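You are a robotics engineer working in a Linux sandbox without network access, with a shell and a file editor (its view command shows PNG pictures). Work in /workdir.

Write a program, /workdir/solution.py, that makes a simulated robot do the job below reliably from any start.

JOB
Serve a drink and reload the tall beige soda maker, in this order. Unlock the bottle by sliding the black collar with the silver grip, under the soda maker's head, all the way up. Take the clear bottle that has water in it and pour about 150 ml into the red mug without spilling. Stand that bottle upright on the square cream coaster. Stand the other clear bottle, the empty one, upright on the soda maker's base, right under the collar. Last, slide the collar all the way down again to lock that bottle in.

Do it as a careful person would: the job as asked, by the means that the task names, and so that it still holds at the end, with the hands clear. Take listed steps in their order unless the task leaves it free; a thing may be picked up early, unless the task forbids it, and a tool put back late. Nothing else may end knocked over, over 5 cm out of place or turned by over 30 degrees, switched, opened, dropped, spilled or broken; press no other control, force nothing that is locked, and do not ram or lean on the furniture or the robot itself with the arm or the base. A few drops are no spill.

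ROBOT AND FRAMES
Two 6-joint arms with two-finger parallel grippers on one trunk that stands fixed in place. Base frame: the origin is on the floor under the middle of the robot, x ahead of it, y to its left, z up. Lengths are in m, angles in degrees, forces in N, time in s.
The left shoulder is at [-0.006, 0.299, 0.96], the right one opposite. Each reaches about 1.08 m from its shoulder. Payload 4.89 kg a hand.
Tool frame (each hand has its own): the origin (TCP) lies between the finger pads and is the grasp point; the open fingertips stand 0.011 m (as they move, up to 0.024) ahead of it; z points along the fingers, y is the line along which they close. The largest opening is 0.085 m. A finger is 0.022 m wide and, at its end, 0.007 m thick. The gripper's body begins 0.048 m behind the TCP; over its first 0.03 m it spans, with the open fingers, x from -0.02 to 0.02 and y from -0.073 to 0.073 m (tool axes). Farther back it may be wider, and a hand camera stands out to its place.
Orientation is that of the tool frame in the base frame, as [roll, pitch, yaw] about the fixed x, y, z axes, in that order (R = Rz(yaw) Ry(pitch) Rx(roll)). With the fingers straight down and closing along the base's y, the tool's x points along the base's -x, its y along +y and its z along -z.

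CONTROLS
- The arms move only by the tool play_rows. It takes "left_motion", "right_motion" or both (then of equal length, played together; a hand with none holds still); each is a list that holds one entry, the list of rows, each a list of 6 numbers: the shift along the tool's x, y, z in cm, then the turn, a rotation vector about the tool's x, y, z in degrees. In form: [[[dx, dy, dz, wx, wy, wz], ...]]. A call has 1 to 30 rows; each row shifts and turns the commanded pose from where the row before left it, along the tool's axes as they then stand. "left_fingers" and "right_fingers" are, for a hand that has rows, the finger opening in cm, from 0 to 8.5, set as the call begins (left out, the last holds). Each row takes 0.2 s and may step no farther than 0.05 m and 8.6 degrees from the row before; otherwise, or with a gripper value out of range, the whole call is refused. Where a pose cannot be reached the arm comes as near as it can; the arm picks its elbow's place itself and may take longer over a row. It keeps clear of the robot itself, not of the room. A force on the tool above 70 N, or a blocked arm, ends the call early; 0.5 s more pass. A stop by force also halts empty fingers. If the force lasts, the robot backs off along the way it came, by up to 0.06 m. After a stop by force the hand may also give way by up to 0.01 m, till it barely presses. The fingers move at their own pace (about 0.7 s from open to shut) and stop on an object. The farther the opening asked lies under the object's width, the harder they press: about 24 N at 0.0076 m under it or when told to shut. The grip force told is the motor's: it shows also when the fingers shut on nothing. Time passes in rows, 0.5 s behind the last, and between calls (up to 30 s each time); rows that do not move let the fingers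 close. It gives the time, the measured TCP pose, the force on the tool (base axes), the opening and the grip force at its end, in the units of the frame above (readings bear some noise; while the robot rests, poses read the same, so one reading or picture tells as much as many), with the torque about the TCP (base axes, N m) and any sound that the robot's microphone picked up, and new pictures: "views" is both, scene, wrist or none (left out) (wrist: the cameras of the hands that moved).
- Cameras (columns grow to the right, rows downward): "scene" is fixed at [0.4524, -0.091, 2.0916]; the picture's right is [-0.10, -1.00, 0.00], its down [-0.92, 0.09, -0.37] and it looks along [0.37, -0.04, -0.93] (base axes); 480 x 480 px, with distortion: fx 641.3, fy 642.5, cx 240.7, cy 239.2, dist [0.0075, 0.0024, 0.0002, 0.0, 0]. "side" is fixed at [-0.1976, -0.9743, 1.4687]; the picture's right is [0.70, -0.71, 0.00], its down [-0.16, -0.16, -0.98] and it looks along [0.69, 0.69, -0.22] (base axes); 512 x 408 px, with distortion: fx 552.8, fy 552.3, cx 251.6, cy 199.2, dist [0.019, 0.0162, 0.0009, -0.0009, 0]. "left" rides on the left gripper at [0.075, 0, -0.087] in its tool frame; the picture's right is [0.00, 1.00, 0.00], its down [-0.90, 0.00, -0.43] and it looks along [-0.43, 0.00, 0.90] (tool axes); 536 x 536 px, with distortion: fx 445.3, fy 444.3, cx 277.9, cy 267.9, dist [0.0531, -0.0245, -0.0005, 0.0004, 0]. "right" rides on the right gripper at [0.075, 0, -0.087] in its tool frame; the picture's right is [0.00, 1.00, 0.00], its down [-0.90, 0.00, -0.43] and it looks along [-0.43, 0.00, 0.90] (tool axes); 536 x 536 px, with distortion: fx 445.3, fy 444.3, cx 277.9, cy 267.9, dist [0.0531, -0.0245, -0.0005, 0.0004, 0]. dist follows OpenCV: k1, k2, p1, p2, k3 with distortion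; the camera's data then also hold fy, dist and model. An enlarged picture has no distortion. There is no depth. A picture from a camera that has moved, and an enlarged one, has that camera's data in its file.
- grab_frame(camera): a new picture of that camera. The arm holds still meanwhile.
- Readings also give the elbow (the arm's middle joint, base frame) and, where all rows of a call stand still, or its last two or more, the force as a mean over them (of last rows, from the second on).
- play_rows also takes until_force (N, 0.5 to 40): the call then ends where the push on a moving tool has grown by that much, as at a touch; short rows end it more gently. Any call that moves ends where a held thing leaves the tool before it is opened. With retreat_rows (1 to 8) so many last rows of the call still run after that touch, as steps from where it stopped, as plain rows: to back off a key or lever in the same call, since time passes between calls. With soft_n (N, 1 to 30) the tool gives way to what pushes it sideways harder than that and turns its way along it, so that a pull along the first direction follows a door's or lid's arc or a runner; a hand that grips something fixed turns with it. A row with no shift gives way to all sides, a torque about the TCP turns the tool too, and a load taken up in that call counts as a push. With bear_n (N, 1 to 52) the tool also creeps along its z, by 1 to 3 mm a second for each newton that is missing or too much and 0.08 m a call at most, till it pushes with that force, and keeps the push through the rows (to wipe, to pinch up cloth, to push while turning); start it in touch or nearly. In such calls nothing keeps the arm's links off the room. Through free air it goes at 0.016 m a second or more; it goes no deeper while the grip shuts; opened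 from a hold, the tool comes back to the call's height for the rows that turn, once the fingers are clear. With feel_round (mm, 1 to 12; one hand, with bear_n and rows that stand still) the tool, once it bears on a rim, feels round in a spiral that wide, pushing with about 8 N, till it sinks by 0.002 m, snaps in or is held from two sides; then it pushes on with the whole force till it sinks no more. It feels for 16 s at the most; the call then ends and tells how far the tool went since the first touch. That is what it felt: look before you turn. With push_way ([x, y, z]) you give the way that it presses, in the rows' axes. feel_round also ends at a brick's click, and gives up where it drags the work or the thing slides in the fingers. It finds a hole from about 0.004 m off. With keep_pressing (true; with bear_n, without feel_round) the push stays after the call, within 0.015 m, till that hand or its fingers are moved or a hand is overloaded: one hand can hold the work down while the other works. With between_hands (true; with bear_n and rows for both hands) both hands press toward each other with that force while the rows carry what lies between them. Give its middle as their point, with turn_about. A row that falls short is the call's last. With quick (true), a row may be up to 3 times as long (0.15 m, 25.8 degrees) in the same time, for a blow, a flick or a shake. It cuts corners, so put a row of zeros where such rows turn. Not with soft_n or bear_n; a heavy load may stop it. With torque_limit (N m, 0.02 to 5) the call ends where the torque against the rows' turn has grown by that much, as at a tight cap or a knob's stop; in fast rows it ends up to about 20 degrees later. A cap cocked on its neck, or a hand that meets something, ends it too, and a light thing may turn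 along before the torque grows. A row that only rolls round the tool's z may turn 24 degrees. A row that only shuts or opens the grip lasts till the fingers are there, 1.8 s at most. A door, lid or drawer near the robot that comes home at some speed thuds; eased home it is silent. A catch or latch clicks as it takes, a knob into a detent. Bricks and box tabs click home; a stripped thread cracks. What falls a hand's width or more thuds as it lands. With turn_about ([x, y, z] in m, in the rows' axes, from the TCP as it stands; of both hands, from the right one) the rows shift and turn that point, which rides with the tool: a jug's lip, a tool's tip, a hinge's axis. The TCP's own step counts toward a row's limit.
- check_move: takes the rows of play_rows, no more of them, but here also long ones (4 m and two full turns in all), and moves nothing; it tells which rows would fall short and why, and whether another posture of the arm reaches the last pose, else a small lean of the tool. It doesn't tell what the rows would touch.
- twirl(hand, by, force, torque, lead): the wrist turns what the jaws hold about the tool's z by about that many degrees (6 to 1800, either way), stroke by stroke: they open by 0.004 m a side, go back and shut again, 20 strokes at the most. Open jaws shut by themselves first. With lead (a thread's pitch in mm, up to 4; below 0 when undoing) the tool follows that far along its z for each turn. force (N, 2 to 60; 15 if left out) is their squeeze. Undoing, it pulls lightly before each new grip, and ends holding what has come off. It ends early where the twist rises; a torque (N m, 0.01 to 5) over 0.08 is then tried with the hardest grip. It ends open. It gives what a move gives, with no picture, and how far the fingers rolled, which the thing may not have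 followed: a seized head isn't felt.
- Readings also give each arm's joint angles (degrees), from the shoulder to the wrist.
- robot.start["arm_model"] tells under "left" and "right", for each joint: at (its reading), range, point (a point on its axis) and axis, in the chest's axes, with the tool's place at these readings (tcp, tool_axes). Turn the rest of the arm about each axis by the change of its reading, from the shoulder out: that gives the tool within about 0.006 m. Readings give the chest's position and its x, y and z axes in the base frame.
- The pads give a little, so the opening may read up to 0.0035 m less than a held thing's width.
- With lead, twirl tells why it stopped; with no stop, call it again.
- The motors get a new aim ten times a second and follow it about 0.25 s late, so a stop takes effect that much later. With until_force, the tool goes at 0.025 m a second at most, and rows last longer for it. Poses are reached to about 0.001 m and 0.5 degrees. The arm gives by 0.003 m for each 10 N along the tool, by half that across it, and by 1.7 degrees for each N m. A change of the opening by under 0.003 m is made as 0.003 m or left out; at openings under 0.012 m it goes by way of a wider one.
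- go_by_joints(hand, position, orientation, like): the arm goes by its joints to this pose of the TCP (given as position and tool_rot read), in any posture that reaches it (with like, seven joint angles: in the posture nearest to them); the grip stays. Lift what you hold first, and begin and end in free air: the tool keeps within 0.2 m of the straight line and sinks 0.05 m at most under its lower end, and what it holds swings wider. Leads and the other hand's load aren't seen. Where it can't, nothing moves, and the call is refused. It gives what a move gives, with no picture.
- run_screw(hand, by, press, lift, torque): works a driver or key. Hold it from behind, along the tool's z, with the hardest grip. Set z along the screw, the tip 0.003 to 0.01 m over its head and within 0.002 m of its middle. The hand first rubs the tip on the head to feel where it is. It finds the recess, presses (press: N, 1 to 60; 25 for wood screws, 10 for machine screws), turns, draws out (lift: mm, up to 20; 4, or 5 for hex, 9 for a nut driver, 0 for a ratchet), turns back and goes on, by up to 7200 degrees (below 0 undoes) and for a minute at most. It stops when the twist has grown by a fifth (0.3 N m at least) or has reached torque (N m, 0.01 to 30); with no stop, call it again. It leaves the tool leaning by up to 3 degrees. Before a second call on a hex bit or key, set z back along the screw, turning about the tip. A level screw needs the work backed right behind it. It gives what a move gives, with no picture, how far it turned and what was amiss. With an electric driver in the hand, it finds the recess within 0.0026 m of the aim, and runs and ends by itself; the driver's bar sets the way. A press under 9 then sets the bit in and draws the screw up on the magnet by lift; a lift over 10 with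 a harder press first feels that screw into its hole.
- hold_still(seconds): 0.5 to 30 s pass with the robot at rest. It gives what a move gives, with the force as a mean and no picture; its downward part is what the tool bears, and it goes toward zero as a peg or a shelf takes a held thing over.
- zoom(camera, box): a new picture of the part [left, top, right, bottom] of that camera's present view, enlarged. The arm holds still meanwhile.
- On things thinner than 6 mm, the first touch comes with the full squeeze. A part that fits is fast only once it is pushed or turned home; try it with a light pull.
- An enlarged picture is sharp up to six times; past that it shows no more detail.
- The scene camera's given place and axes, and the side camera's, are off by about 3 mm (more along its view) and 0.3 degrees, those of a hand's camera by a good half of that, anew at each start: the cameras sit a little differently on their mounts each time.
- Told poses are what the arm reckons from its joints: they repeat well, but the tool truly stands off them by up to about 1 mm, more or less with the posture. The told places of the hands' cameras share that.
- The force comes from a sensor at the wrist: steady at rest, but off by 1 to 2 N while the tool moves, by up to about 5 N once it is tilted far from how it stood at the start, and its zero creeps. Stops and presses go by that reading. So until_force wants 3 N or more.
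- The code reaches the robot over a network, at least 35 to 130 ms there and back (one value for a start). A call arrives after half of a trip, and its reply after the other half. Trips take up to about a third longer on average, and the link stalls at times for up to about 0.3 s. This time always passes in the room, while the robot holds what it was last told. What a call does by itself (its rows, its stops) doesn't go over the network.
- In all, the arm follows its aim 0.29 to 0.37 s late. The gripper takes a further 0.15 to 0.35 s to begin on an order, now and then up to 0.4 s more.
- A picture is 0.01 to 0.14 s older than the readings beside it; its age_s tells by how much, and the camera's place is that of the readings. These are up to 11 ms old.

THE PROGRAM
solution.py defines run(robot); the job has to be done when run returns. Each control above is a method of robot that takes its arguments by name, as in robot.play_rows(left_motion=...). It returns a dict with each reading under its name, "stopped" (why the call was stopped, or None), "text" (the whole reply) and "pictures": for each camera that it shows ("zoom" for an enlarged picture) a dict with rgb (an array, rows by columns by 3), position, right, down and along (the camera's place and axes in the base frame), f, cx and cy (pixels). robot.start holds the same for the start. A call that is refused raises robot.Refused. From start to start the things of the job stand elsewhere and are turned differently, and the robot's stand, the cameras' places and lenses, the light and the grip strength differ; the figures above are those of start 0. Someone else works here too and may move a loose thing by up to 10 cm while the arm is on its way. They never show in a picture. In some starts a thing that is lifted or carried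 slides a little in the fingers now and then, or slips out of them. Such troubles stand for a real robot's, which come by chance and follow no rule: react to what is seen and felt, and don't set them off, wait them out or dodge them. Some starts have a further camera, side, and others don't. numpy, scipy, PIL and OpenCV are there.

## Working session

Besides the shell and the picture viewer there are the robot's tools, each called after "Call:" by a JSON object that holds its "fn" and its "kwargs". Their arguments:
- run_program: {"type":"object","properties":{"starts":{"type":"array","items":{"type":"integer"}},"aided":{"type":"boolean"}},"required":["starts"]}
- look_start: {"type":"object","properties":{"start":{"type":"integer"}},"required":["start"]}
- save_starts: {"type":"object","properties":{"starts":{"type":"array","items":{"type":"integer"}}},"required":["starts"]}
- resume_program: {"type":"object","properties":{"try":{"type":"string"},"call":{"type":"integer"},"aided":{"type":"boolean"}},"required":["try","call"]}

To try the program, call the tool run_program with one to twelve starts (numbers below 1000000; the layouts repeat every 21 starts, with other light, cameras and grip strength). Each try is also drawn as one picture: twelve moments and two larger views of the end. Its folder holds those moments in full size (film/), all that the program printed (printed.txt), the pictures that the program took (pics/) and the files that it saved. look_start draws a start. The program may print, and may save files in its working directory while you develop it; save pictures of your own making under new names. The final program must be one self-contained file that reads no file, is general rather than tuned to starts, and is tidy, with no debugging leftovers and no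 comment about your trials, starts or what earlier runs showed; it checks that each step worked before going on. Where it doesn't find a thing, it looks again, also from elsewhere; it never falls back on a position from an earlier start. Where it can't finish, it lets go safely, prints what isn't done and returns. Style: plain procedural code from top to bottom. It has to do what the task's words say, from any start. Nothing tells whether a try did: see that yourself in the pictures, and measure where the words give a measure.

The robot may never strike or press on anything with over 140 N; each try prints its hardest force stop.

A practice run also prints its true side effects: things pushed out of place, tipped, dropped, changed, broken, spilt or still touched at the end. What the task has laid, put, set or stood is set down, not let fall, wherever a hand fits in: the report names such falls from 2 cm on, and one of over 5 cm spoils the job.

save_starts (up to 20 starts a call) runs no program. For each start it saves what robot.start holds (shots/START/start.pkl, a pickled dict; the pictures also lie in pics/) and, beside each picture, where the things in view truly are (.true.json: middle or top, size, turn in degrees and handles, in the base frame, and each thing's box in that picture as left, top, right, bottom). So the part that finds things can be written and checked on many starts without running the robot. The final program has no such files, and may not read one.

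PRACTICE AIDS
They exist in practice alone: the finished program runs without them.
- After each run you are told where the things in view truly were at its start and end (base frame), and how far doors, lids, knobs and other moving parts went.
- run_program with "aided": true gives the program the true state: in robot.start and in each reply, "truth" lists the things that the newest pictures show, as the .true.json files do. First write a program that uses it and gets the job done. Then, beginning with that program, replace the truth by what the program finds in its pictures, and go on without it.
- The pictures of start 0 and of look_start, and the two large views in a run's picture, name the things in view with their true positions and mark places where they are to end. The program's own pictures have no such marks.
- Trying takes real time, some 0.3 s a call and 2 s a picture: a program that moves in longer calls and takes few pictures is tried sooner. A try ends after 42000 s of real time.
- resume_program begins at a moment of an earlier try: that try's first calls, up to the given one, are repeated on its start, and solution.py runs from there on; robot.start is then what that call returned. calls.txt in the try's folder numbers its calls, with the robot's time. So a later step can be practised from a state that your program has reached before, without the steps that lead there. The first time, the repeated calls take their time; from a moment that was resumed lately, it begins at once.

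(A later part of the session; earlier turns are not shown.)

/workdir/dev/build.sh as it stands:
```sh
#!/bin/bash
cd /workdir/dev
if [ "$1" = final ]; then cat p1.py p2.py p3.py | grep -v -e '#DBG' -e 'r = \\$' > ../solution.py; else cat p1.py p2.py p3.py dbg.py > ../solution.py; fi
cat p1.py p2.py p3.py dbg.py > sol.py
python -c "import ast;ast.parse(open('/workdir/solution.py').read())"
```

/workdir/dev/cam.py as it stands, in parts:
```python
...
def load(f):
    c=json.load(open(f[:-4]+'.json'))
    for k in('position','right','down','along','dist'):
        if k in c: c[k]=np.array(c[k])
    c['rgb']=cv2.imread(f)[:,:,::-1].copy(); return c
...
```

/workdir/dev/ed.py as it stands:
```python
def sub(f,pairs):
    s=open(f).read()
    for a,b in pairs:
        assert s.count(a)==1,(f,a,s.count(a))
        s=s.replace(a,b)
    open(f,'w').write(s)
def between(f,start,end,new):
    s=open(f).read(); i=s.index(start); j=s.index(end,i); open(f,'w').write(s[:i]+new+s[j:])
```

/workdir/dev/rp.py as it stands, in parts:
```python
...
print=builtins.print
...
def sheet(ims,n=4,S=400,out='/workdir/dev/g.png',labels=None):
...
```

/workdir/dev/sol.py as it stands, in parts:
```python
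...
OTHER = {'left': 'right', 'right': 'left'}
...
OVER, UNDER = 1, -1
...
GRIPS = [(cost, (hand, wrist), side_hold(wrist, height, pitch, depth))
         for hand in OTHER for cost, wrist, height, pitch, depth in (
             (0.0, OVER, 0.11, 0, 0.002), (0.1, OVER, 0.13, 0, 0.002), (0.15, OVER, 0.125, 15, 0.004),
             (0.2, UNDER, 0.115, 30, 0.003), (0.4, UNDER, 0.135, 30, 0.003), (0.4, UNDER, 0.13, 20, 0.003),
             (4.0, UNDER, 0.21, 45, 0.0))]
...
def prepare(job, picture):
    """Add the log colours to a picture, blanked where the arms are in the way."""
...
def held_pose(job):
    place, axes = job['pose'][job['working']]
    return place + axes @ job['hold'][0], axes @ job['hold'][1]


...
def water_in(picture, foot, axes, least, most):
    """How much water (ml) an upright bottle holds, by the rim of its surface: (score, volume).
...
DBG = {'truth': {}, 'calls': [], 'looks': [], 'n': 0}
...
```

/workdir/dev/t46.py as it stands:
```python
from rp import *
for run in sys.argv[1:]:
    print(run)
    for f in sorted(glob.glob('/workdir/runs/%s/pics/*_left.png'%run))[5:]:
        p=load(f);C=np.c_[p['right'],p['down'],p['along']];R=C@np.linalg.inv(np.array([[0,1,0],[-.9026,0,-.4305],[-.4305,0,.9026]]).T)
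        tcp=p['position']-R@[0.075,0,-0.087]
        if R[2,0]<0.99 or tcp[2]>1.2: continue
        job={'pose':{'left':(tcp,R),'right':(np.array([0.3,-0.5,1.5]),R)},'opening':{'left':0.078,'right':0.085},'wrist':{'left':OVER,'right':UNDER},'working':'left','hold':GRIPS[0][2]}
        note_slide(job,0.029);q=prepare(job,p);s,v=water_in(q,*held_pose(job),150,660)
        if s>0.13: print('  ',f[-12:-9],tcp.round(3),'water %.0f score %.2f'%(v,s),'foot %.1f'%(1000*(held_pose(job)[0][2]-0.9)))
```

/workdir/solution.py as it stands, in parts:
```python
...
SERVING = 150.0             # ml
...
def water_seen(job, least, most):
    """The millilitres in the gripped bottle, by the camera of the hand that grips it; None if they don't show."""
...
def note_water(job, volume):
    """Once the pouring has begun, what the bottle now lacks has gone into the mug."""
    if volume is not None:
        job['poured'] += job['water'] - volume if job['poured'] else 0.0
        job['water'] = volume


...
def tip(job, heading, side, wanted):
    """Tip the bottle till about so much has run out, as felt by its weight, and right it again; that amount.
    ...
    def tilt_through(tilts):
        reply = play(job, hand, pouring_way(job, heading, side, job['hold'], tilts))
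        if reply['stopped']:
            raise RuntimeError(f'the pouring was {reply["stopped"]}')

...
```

```bash
cd /workdir/dev && cat > t47.py <<'EOF'
from rp import *
for run in sys.argv[1:]:
    print(run, open('/workdir/runs/%s/printed.txt'%run).read().strip().split('\n')[-1])
    calls=[l.split() for l in open('/workdir/runs/%s/calls.txt'%run) if l[0].isdigit()]
    s=''.join({'play_rows':'p','hold_still':'H','grab_frame':'g'}.get(c[3],'x') for c in calls)
    print('   weighings',[len(m.group(1)) for m in re.finditer('gggp(H+)pg',s)])
    for f in sorted(glob.glob('/workdir/runs/%s/pics/*.png'%run))[5:]:
        hand=f.split('_')[-1][:-4]
        if hand not in OTHER: continue
        p=load(f);C=np.c_[p['right'],p['down'],p['along']];R=C@np.linalg.inv(np.array([[0,1,0],[-.9026,0,-.4305],[-.4305,0,.9026]]).T)
        tcp=p['position']-R@[0.075,0,-0.087]
        if R[2,0]<0.95 or tcp[2]>1.2: continue
        job={'pose':{hand:(tcp,R),OTHER[hand]:(np.array([0.3,-0.5 if hand=='left' else 0.5,1.5]),R)},'opening':{hand:0.078,OTHER[hand]:0.085},'wrist':{hand:OVER,OTHER[hand]:UNDER},'working':hand,'hold':GRIPS[0 if R[2,0]>0.99 else 2][2]}
        q=prepare(job,p);sc,v=water_in(q,*held_pose(job),150,660)
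        if sc>0.14: print('  ',f.split('/')[-1][:-4],tcp.round(3),'water %.0f score %.2f'%(v,sc),'foot %.1f'%(1000*(held_pose(job)[0][2]-0.9)))
EOF
sed -i 's/note_slide(job,0.029);//' t46.py
(timeout 560 python t47.py 027_start52{5,6,7,8,9} 027_start530 > a.txt 2>&1 &  timeout 560 python t47.py 027_start53{1,2,3,4,5,6} > b.txt 2>&1; wait); cat a.txt b.txt
```

```text
027_start525 Done: about 172 ml served, and the soda maker is reloaded.
   weighings [10, 2]
   064_left [ 0.986 -0.024  1.03 ] water 540 score 0.40 foot 20.0
   068_left [0.895 0.014 1.059] water 540 score 0.40 foot 48.9
   072_left [ 0.82  -0.223  1.123] water 538 score 0.39 foot 113.3
   075_left [ 0.82  -0.223  1.123] water 538 score 0.39 foot 113.2
   096_left [ 0.82  -0.223  1.123] water 415 score 0.36 foot 113.2
   098_left [ 0.819 -0.223  1.124] water 418 score 0.34 foot 114.5
   111_left [ 0.82  -0.223  1.124] water 370 score 0.31 foot 114.1
   116_left [0.96  0.118 1.075] water 372 score 0.23 foot 64.8
   119_left [0.96  0.118 1.075] water 372 score 0.24 foot 64.8
   124_left [0.96  0.118 1.017] water 372 score 0.24 foot 6.5
027_start526 Done: about 141 ml served, and the soda maker is reloaded.
   weighings [2, 3]
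   068_left [0.926 0.072 1.031] water 542 score 0.43 foot 20.6
   072_left [0.828 0.098 1.059] water 540 score 0.39 foot 48.7
   079_left [ 0.624 -0.384  1.123] water 542 score 0.34 foot 113.1
   088_left [ 0.623 -0.383  1.124] water 538 score 0.37 foot 113.6
   100_left [ 0.623 -0.384  1.123] water 429 score 0.29 foot 113.4
   103_left [ 0.624 -0.383  1.124] water 431 score 0.29 foot 113.7
   124_left [ 0.622 -0.383  1.124] water 395 score 0.24 foot 113.6
   128_left [0.704 0.065 1.075] water 395 score 0.28 foot 65.4
   132_left [0.623 0.206 1.175] water 390 score 0.28 foot 164.6
   137_left [0.704 0.065 1.076] water 395 score 0.28 foot 65.8
   142_left [0.704 0.065 1.016] water 395 score 0.30 foot 6.0
027_start527 Done: about 139 ml served, and the soda maker is reloaded.
   weighings [2, 5]
   067_left [0.931 0.019 1.03 ] water 517 score 0.42 foot 20.0
   071_left [0.835 0.045 1.059] water 515 score 0.36 foot 49.0
   076_left [ 0.612 -0.121  1.122] water 515 score 0.47 foot 111.7
   085_left [ 0.612 -0.121  1.121] water 520 score 0.48 foot 111.4
   097_left [ 0.61  -0.121  1.121] water 422 score 0.38 foot 111.1
   100_left [ 0.611 -0.121  1.122] water 424 score 0.36 foot 112.2
   116_left [ 0.611 -0.121  1.122] water 381 score 0.34 foot 111.8
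   120_left [0.748 0.086 1.073] water 375 score 0.28 foot 62.9
   123_left [0.748 0.086 1.073] water 381 score 0.28 foot 63.0
   127_left [0.748 0.087 1.015] water 379 score 0.29 foot 5.0
027_start528 Done: about 155 ml served, and the soda maker is reloaded.
   weighings [10, 2]
   065_left [1.031 0.071 1.03 ] water 434 score 0.48 foot 19.6
   069_left [0.939 0.109 1.059] water 431 score 0.41 foot 48.6
   076_left [ 0.723 -0.316  1.123] water 436 score 0.40 foot 112.8
   079_left [ 0.723 -0.316  1.123] water 436 score 0.43 foot 112.8
   100_left [ 0.723 -0.316  1.122] water 297 score 0.29 foot 112.4
   102_left [ 0.724 -0.316  1.123] water 304 score 0.28 foot 112.8
   115_left [ 0.723 -0.316  1.123] water 275 score 0.28 foot 112.7
   120_left [0.718 0.129 1.074] water 282 score 0.31 foot 63.9
   123_left [0.718 0.129 1.074] water 282 score 0.30 foot 64.0
   127_left [0.718 0.129 1.015] water 277 score 0.31 foot 4.9
   131_left [0.637 0.129 1.015] water 474 score 0.15 foot 4.8
027_start529 Done: about 130 ml served, and the soda maker is reloaded.
   weighings [5, 2]
   063_left [0.986 0.09  1.03 ] water 547 score 0.44 foot 20.0
   091_left [0.968 0.093 1.03 ] water 545 score 0.40 foot 20.4
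   095_left [0.871 0.119 1.059] water 545 score 0.31 foot 49.0
   098_left [ 0.746 -0.165  1.121] water 533 score 0.37 foot 111.1
   101_left [ 0.745 -0.165  1.121] water 536 score 0.40 foot 111.0
   116_left [ 0.748 -0.166  1.123] water 415 score 0.34 foot 113.0
   118_left [ 0.748 -0.165  1.123] water 415 score 0.34 foot 113.1
   130_left [ 0.748 -0.165  1.124] water 372 score 0.28 foot 113.9
   134_left [0.806 0.098 1.073] water 370 score 0.26 foot 63.3
   137_left [0.806 0.098 1.073] water 381 score 0.27 foot 63.3
   142_left [0.808 0.099 1.023] water 372 score 0.32 foot 13.3
027_start530 Done: about 153 ml served, and the soda maker is reloaded.
   weighings [9, 2]
   063_left [0.938 0.072 1.03 ] water 499 score 0.43 foot 20.1
   067_left [0.842 0.098 1.058] water 502 score 0.38 foot 48.5
   072_left [ 0.666 -0.356  1.122] water 504 score 0.35 foot 111.8
   081_left [ 0.666 -0.356  1.122] water 504 score 0.34 foot 111.8
   101_left [ 0.667 -0.355  1.121] water 379 score 0.27 foot 110.8
   104_left [ 0.666 -0.356  1.122] water 375 score 0.29 foot 112.0
   124_left [ 0.666 -0.355  1.122] water 347 score 0.30 foot 111.5
   128_left [0.666 0.129 1.071] water 354 score 0.29 foot 61.1
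   131_left [0.665 0.129 1.071] water 354 score 0.29 foot 61.2
   135_left [0.663 0.129 1.015] water 350 score 0.33 foot 5.0
027_start531 Done: about 153 ml served, and the soda maker is reloaded.
   weighings [8, 2]
   063_left [0.982 0.095 1.031] water 493 score 0.46 foot 21.3
   067_left [0.883 0.109 1.058] water 493 score 0.45 foot 48.2
   073_left [ 0.778 -0.117  1.122] water 495 score 0.34 foot 112.2
   076_left [ 0.778 -0.117  1.122] water 495 score 0.32 foot 112.1
   095_left [ 0.777 -0.116  1.121] water 361 score 0.30 foot 111.4
   097_left [ 0.777 -0.118  1.12 ] water 363 score 0.30 foot 110.4
   110_left [ 0.778 -0.117  1.121] water 343 score 0.27 foot 111.0
   116_left [0.7   0.138 1.072] water 338 score 0.28 foot 62.1
   119_left [0.7   0.138 1.072] water 338 score 0.29 foot 62.2
   123_left [0.7   0.139 1.017] water 336 score 0.30 foot 6.5
027_start532 Done: about 150 ml served, and the soda maker is reloaded.
   weighings [3, 2]
   075_left [0.984 0.011 1.03 ] water 522 score 0.47 foot 20.0
   079_left [0.906 0.072 1.059] water 522 score 0.35 foot 49.2
   085_left [ 0.684 -0.181  1.122] water 520 score 0.41 foot 111.7
   088_left [ 0.684 -0.181  1.122] water 520 score 0.41 foot 111.7
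   101_left [ 0.683 -0.181  1.123] water 411 score 0.33 foot 113.2
   103_left [ 0.684 -0.18   1.123] water 409 score 0.36 foot 113.4
   116_left [ 0.684 -0.18   1.125] water 375 score 0.35 foot 114.7
   121_left [0.783 0.091 1.074] water 375 score 0.32 foot 64.0
   125_left [0.783 0.091 1.074] water 375 score 0.31 foot 64.1
   130_left [0.783 0.091 1.015] water 375 score 0.30 foot 5.2
027_start533 Done: about 150 ml served, and the soda maker is reloaded.
   weighings [2, 4, 2]
   067_right [0.937 0.017 1.031] water 490 score 0.44 foot 20.9
   071_right [0.839 0.005 1.058] water 493 score 0.39 foot 48.0
   076_right [ 0.682 -0.237  1.123] water 488 score 0.35 foot 112.9
   084_right [ 0.681 -0.237  1.123] water 488 score 0.37 foot 112.7
   096_right [ 0.681 -0.235  1.123] water 390 score 0.36 foot 112.9
   100_right [ 0.68  -0.236  1.123] water 390 score 0.37 foot 113.1
   121_right [ 0.681 -0.235  1.123] water 343 score 0.35 foot 113.2
   125_right [0.735 0.07  1.072] water 345 score 0.32 foot 62.4
   129_right [ 0.655 -0.069  1.173] water 345 score 0.29 foot 162.8
   133_right [0.736 0.07  1.072] water 343 score 0.32 foot 61.9
   138_right [0.735 0.071 1.02 ] water 341 score 0.33 foot 9.7
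   141_right [0.735 0.07  1.078] water 343 score 0.31 foot 67.5
   146_right [ 0.658 -0.249  1.126] water 331 score 0.29 foot 115.8
   154_right [ 0.657 -0.247  1.126] water 277 score 0.28 foot 115.6
   165_right [ 0.658 -0.248  1.141] water 225 score 0.25 foot 131.3
   170_right [0.734 0.07  1.092] water 227 score 0.24 foot 82.4
   172_right [0.734 0.07  1.092] water 227 score 0.24 foot 82.4
   177_right [0.735 0.071 1.04 ] water 229 score 0.25 foot 30.3
027_start534 Done: about 145 ml served, and the soda maker is reloaded.
   weighings [2, 2]
   077_left [ 0.982 -0.032  1.03 ] water 522 score 0.47 foot 20.4
   081_left [0.895 0.019 1.059] water 517 score 0.37 foot 48.8
   086_left [ 0.646 -0.189  1.123] water 522 score 0.47 foot 112.9
   089_left [ 0.646 -0.189  1.123] water 522 score 0.48 foot 113.0
   101_left [ 0.645 -0.188  1.122] water 411 score 0.39 foot 111.8
   103_left [ 0.646 -0.19   1.122] water 413 score 0.38 foot 112.1
   116_left [ 0.646 -0.189  1.122] water 370 score 0.35 foot 112.5
   120_left [0.779 0.118 1.074] water 372 score 0.30 foot 64.0
   123_left [0.779 0.118 1.074] water 372 score 0.30 foot 64.0
   127_left [0.778 0.118 1.015] water 375 score 0.33 foot 5.5
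027_start535 Done: about 148 ml served, and the soda maker is reloaded.
   weighings [6, 2]
   065_left [0.981 0.073 1.031] water 434 score 0.33 foot 20.9
   069_left [0.883 0.098 1.058] water 434 score 0.29 foot 48.4
   073_left [ 0.747 -0.042  1.07 ] water 440 score 0.31 foot 59.6
   076_left [ 0.747 -0.042  1.07 ] water 440 score 0.32 foot 59.6
   081_left [ 0.746 -0.041  1.011] water 440 score 0.32 foot 0.7
   099_right [ 0.747 -0.041  1.011] water 431 score 0.34 foot 0.7
   103_right [ 0.748 -0.042  1.068] water 431 score 0.32 foot 58.1
   108_right [ 0.783 -0.242  1.123] water 436 score 0.36 foot 113.1
   110_right [ 0.783 -0.242  1.123] water 436 score 0.35 foot 113.1
   125_right [ 0.784 -0.242  1.122] water 311 score 0.32 foot 111.9
   128_right [ 0.784 -0.242  1.123] water 311 score 0.29 foot 113.4
   139_right [ 0.783 -0.244  1.123] water 291 score 0.29 foot 113.2
   144_right [0.756 0.175 1.074] water 288 score 0.29 foot 64.3
   148_right [0.676 0.034 1.174] water 286 score 0.25 foot 163.6
   152_right [0.757 0.175 1.074] water 288 score 0.30 foot 64.2
   157_right [0.756 0.174 1.016] water 291 score 0.26 foot 5.6
027_start536 Done: about 145 ml served, and the soda maker is reloaded.
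   weighings [7, 5]
   070_left [0.981 0.147 1.031] water 438 score 0.49 foot 20.6
   074_left [0.882 0.148 1.058] water 436 score 0.34 foot 48.0
   080_left [ 0.763 -0.148  1.122] water 436 score 0.48 foot 111.8
   083_left [ 0.763 -0.148  1.122] water 436 score 0.50 foot 111.8
   100_left [ 0.763 -0.149  1.124] water 320 score 0.29 foot 113.9
   103_left [ 0.763 -0.148  1.123] water 307 score 0.29 foot 113.2
   119_left [ 0.764 -0.148  1.123] water 261 score 0.30 foot 113.2
   123_left [0.702 0.102 1.075] water 261 score 0.29 foot 64.7
   126_left [0.701 0.102 1.075] water 261 score 0.29 foot 64.7
   132_left [0.701 0.102 1.023] water 257 score 0.30 foot 13.0
```

View /workdir/runs/027_start525/film.png

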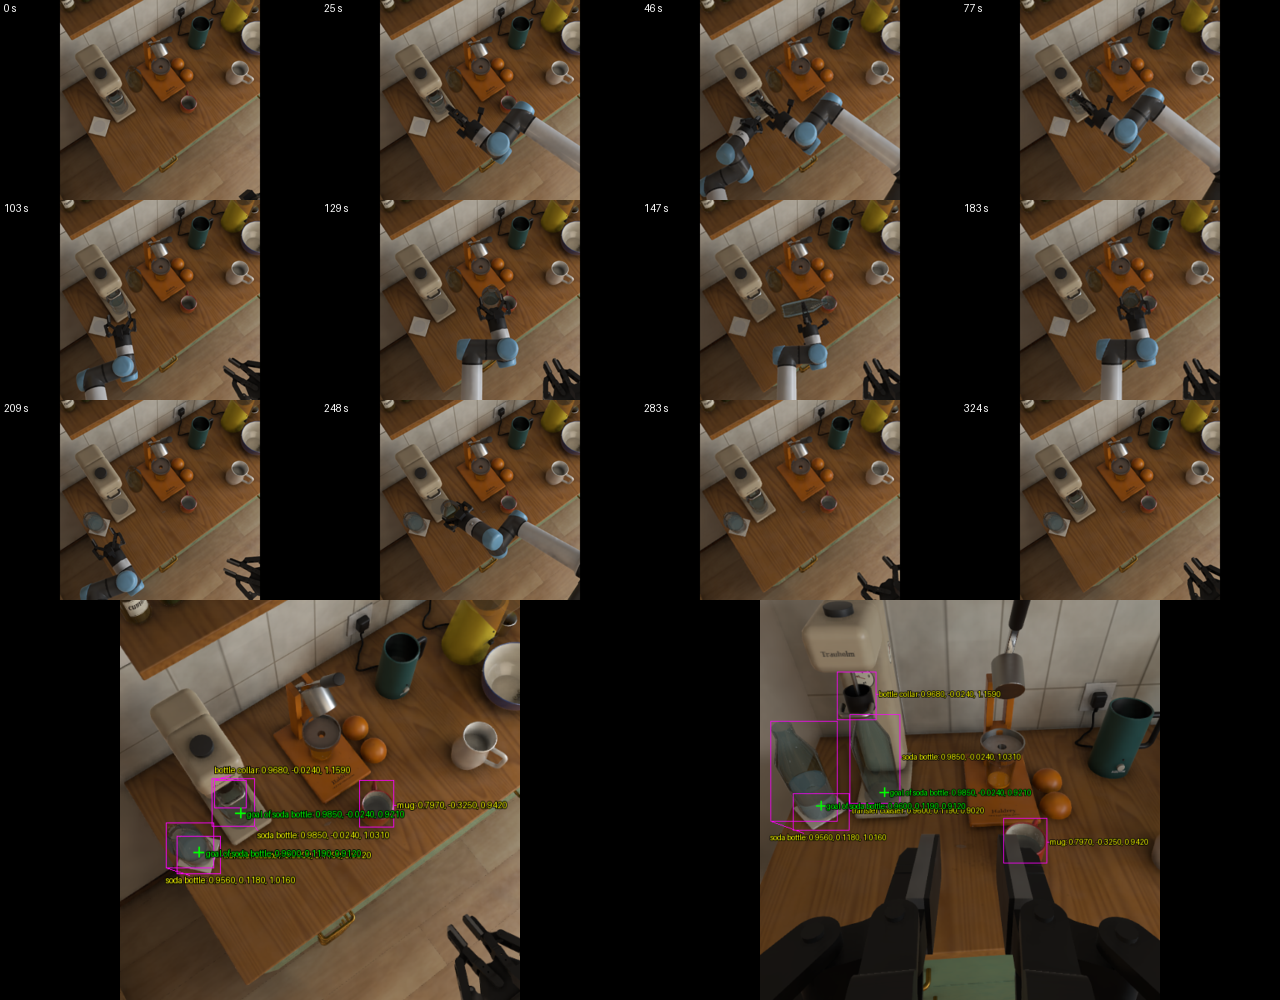

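```bash
cd /workdir/dev && sed -n 44,84p ../runs/027_start529/calls.txt | tr '\n' ';'; ls ../runs/027_start529/pics/*.png | xargs -n1 basename | sed -n 12,36p | tr '\n' ' '; python - <<'EOF'
from rp import *
fs=[f for f in sorted(glob.glob('/workdir/runs/027_start529/pics/*.png')) if 55<=int(f.split('/')[-1][:3])<=95 and 'scene' not in f]
for f in fs:
    p=load(f);C=np.c_[p['right'],p['down'],p['along']];R=C@np.linalg.inv(np.array([[0,1,0],[-.9026,0,-.4305],[-.4305,0,.9026]]).T)
    print(f.split('/')[-1],(p['position']-R@[0.075,0,-0.087]).round(4))
sheet([np.clip(cv2.imread(f)*1.3,0,255).astype(np.uint8) for f in fs[:12]],4,400,labels=[f.split('/')[-1] for f in fs[:12]])
EOF
```

```text
44 104.4 s grab_frame;45 104.4 s grab_frame;46 106.7 s play_rows;47 110.9 s play_rows;48 112.6 s play_rows;49 112.7 s grab_frame;50 116.9 s play_rows;51 118.9 s play_rows;52 120.5 s hold_still;53 121.8 s play_rows;54 123.0 s play_rows;55 124.7 s play_rows;56 127.4 s play_rows;57 127.5 s grab_frame;58 127.6 s grab_frame;59 127.7 s grab_frame;60 132.8 s play_rows;61 134.0 s play_rows;62 135.1 s play_rows;63 137.5 s play_rows;64 143.9 s play_rows;65 146.2 s play_rows;66 146.3 s grab_frame;67 146.4 s grab_frame;68 146.5 s grab_frame;69 148.8 s play_rows;70 153.0 s play_rows;71 155.4 s play_rows;72 155.5 s grab_frame;73 159.6 s play_rows;74 164.6 s play_rows;75 164.7 s grab_frame;76 169.5 s play_rows;77 172.3 s play_rows;78 172.3 s grab_frame;79 172.4 s grab_frame;80 172.5 s grab_frame;81 173.9 s grab_frame;82 176.2 s play_rows;83 181.8 s play_rows;84 181.8 s grab_frame;050_right.png 056_left.png 057_right.png 058_scene.png 063_left.png 073_left.png 074_right.png 075_scene.png 084_left.png 085_right.png 086_scene.png 091_left.png 095_left.png 098_left.png 099_right.png 100_scene.png 101_left.png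 105_left.png 106_right.png 107_scene.png 116_left.png 118_left.png 119_right.png 120_scene.png 123_left.png 056_left.png [0.904 0.111 1.031]
057_right.png [ 0.519 -0.185  1.421]
063_left.png [0.986 0.09  1.03 ]
073_left.png [0.889 0.115 1.059]
074_right.png [ 0.52  -0.185  1.421]
084_left.png [0.891 0.116 1.031]
085_right.png [ 0.52  -0.185  1.421]
091_left.png [0.968 0.093 1.03 ]
095_left.png [0.871 0.119 1.059]
```

View /workdir/dev/g.png

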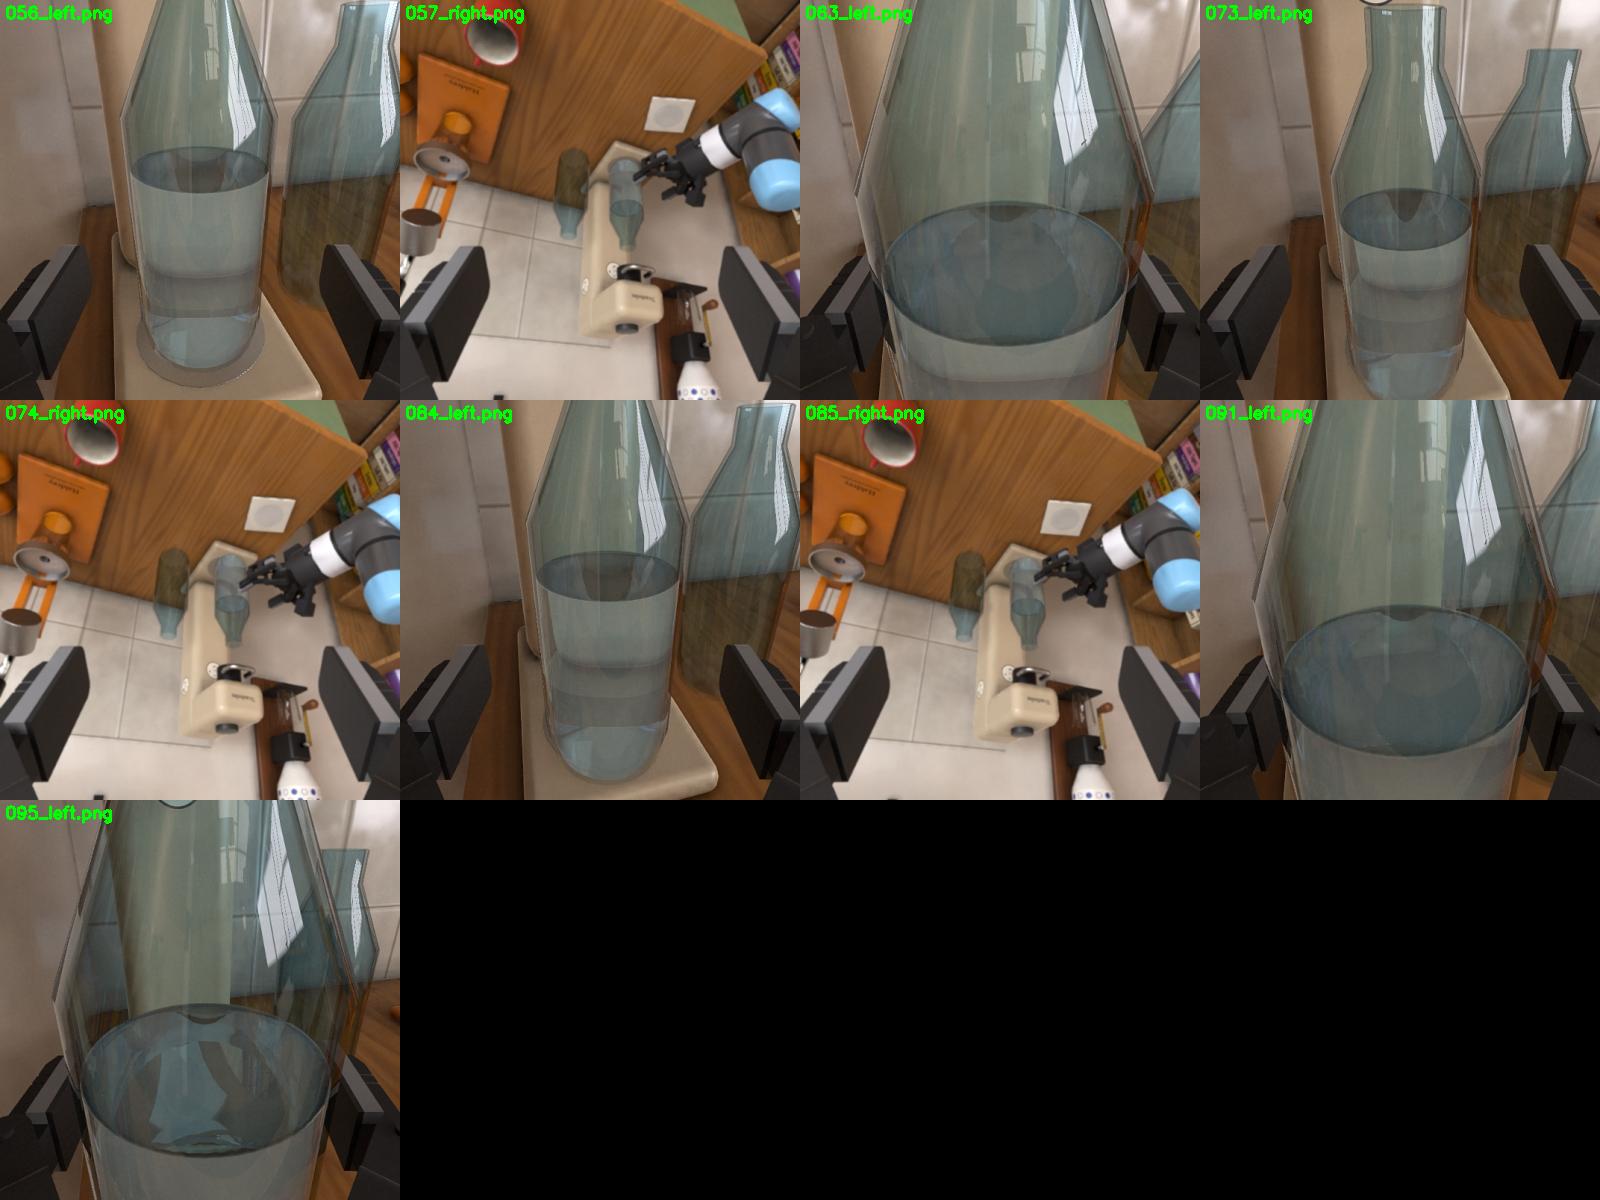

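```bash
cd /workdir/dev && cp ../solution.py final_v2.py && grep -n "def tip" p*.py && sed -n '/^def tip/,/^# ----.*the job/p' p3.py
```

```text
p3.py:548:def tip(job, heading, side, wanted):
def tip(job, heading, side, wanted):
    """Tip the bottle till about so much has run out, as felt by its weight, and right it again; that amount.

    Water only runs well while some of it, the lag, stands above the lip.
    """
    hand = job['working']

    def tilt_through(tilts):
        reply = play(job, hand, pouring_way(job, heading, side, job['hold'], tilts))
        if reply['stopped']:
            raise RuntimeError(f'the pouring was {reply["stopped"]}')
        return reply  #DBG

    def weigh():
        reply = command(job, 'hold_still', seconds=0.5)
        return reply['t'], -force_up(reply, hand) / 0.00981

    brink = tilt_that_keeps(job['water']) - 4
    tilt = min(tilt_that_keeps(job['water'] - wanted - job['lag']), 96)
    righting = brink * (1 - np.sin(np.linspace(0, np.pi / 2, 25)[1:]) ** 1.5)
    tilt_through(brink * (1 - np.cos(np.linspace(0, np.pi, 25)[1:])) / 2)
    if mug_has_moved(job):
        tilt_through(righting)
        return 0.0
    r = \
    tilt_through(np.linspace(brink, tilt, int((tilt - brink) / 1.5) + 2)[1:])
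    print('   tilt %.1f -> %.1f wanted %.0f' % (brink + 4, tilt, wanted), r['t'], -force_up(r, hand) / 0.00981)  #DBG
    log = [weigh()]
    for _ in range(9):
        log.append(weigh())
        first, rate = ((a[1] - b[1]) / (b[0] - a[0]) for a, b in (log[:2], log[-2:]))
        missing = wanted - (1.7 * first + log[0][1] - log[-1][1] + 0.8 * rate)
        if missing < max(0.8 * rate, 2):
            time.sleep(float(np.clip(missing / max(rate, 2), 0, 1)))
            break
    else:
        job['lag'] += min(missing, 30)
    print('   log', [(round(t - r['t'], 2), round(w, 1)) for t, w in log], 'missing %.0f' % missing)  #DBG
    tilt_through(np.r_[np.linspace(tilt, brink, 6)[1:], righting])
    return wanted - missing


def serve(job):
    """Pour a serving into the mug, each time most of what is missing, and check it by the water left."""
    checked = False
    for _ in range(10):
        if job['served']:
            return
        fetch(job, 'full', uses_of(job, 'full'))
        arm = arm_of(job, job['working'])
        for _, heading, side in pouring_choices(job, arm, job['hold'])[:4]:
            if travel(job, arm, pouring_way(job, heading, side, job['hold'], [0])[0]):
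                break
        else:
            stand_anywhere(job)
            continue
        print('pour', heading, side)  #DBG
        if not as_planned(job, 'mug'):
            continue
        if not checked:
            check_hold(job)
        checked = True
        reach(job, arm[0], pouring_way(job, heading, side, job['hold'], [0])[0])
        felt = tip(job, heading, side, 0.8 * (SERVING - job['poured']))
        job['water'], job['poured'] = job['water'] - felt, job['poured'] + felt
        note_water(job, water_seen(job, job['water'] - 120, job['water'] + felt + 10))
        job['served'] = job['poured'] > SERVING - 10
        print('   POURED %.0f felt %.0f' % (job['poured'], felt))  #DBG
    raise RuntimeError('the mug did not get its serving')


# ---------------------------------------------------------------- the job
```

```bash
cd /workdir/dev && python - <<'EOF'
from ed import *
sub('p3.py',[
('''"""Tip the bottle till about so much has run out, as felt by its weight, and right it again; that amount.
''','''"""Tip the bottle till about so much has run out, as felt by its weight; then right it and read its level.
'''),
('''        tilt_through(righting)
        return 0.0
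''','''        return tilt_through(righting)
'''),
('''        if missing < max(0.8 * rate, 2):
            time.sleep(float(np.clip(missing / max(rate, 2), 0, 1)))
            break
    else:
        job['lag'] += min(missing, 30)
''','''        enough = missing < max(0.8 * rate, 2)
        if enough:
            time.sleep(float(np.clip(missing / max(rate, 2), 0, 1)))
            break
'''),
('''    return wanted - missing
''','''    felt, aim = wanted - missing, job['poured'] + wanted
    job['water'], job['poured'] = job['water'] - felt, job['poured'] + felt
    note_water(job, water_seen(job, job['water'] - 120, job['water'] + felt + 10))
    if not enough:
        job['lag'] += np.clip(aim - job['poured'], 0, 30)
    print('   POURED %.0f felt %.0f lag %.0f' % (job['poured'], felt, job['lag']))  #DBG
'''),
('''        felt = tip(job, heading, side, 0.8 * (SERVING - job['poured']))
        job['water'], job['poured'] = job['water'] - felt, job['poured'] + felt
        note_water(job, water_seen(job, job['water'] - 120, job['water'] + felt + 10))
''','''        tip(job, heading, side, 0.8 * (SERVING - job['poured']))
'''),
('''        print('   POURED %.0f felt %.0f' % (job['poured'], felt))  #DBG
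''',''),
])
EOF
./build.sh final && cd .. && python -c "import ast;ast.parse(open('solution.py').read())" && grep -c "DBG\|truth" solution.py; awk 'length>118' solution.py | wc -l; diff dev/final_v2.py solution.py; sed -n '/^def tip/,/^# ----.*the job/p' solution.py
```

```text
0
0
1211c1211
<     """Tip the bottle till about so much has run out, as felt by its weight, and right it again; that amount.
---
>     """Tip the bottle till about so much has run out, as felt by its weight; then right it and read its level.
1231,1232c1231
<         tilt_through(righting)
<         return 0.0
---
>         return tilt_through(righting)
1239c1238,1239
<         if missing < max(0.8 * rate, 2):
---
>         enough = missing < max(0.8 * rate, 2)
>         if enough:
1242,1243d1241
<     else:
<         job['lag'] += min(missing, 30)
1245c1243,1247
<     return wanted - missing
---
>     felt, aim = wanted - missing, job['poured'] + wanted
>     job['water'], job['poured'] = job['water'] - felt, job['poured'] + felt
>     note_water(job, water_seen(job, job['water'] - 120, job['water'] + felt + 10))
>     if not enough:
>         job['lag'] += np.clip(aim - job['poured'], 0, 30)
1268,1270c1270
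<         felt = tip(job, heading, side, 0.8 * (SERVING - job['poured']))
<         job['water'], job['poured'] = job['water'] - felt, job['poured'] + felt
<         note_water(job, water_seen(job, job['water'] - 120, job['water'] + felt + 10))
---
>         tip(job, heading, side, 0.8 * (SERVING - job['poured']))
def tip(job, heading, side, wanted):
    """Tip the bottle till about so much has run out, as felt by its weight; then right it and read its level.

    Water only runs well while some of it, the lag, stands above the lip.
    """
    hand = job['working']

    def tilt_through(tilts):
        reply = play(job, hand, pouring_way(job, heading, side, job['hold'], tilts))
        if reply['stopped']:
            raise RuntimeError(f'the pouring was {reply["stopped"]}')

    def weigh():
        reply = command(job, 'hold_still', seconds=0.5)
        return reply['t'], -force_up(reply, hand) / 0.00981

    brink = tilt_that_keeps(job['water']) - 4
    tilt = min(tilt_that_keeps(job['water'] - wanted - job['lag']), 96)
    righting = brink * (1 - np.sin(np.linspace(0, np.pi / 2, 25)[1:]) ** 1.5)
    tilt_through(brink * (1 - np.cos(np.linspace(0, np.pi, 25)[1:])) / 2)
    if mug_has_moved(job):
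        return tilt_through(righting)
    tilt_through(np.linspace(brink, tilt, int((tilt - brink) / 1.5) + 2)[1:])
    log = [weigh()]
    for _ in range(9):
        log.append(weigh())
        first, rate = ((a[1] - b[1]) / (b[0] - a[0]) for a, b in (log[:2], log[-2:]))
        missing = wanted - (1.7 * first + log[0][1] - log[-1][1] + 0.8 * rate)
        enough = missing < max(0.8 * rate, 2)
        if enough:
            time.sleep(float(np.clip(missing / max(rate, 2), 0, 1)))
            break
    tilt_through(np.r_[np.linspace(tilt, brink, 6)[1:], righting])
    felt, aim = wanted - missing, job['poured'] + wanted
    job['water'], job['poured'] = job['water'] - felt, job['poured'] + felt
    note_water(job, water_seen(job, job['water'] - 120, job['water'] + felt + 10))
    if not enough:
        job['lag'] += np.clip(aim - job['poured'], 0, 30)


def serve(job):
    """Pour a serving into the mug, each time most of what is missing, and check it by the water left."""
    checked = False
    for _ in range(10):
        if job['served']:
            return
        fetch(job, 'full', uses_of(job, 'full'))
        arm = arm_of(job, job['working'])
        for _, heading, side in pouring_choices(job, arm, job['hold'])[:4]:
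            if travel(job, arm, pouring_way(job, heading, side, job['hold'], [0])[0]):
                break
        else:
            stand_anywhere(job)
            continue
        if not as_planned(job, 'mug'):
            continue
        if not checked:
            check_hold(job)
        checked = True
        reach(job, arm[0], pouring_way(job, heading, side, job['hold'], [0])[0])
        tip(job, heading, side, 0.8 * (SERVING - job['poured']))
        job['served'] = job['poured'] > SERVING - 10
    raise RuntimeError('the mug did not get its serving')


# ---------------------------------------------------------------- the job
```

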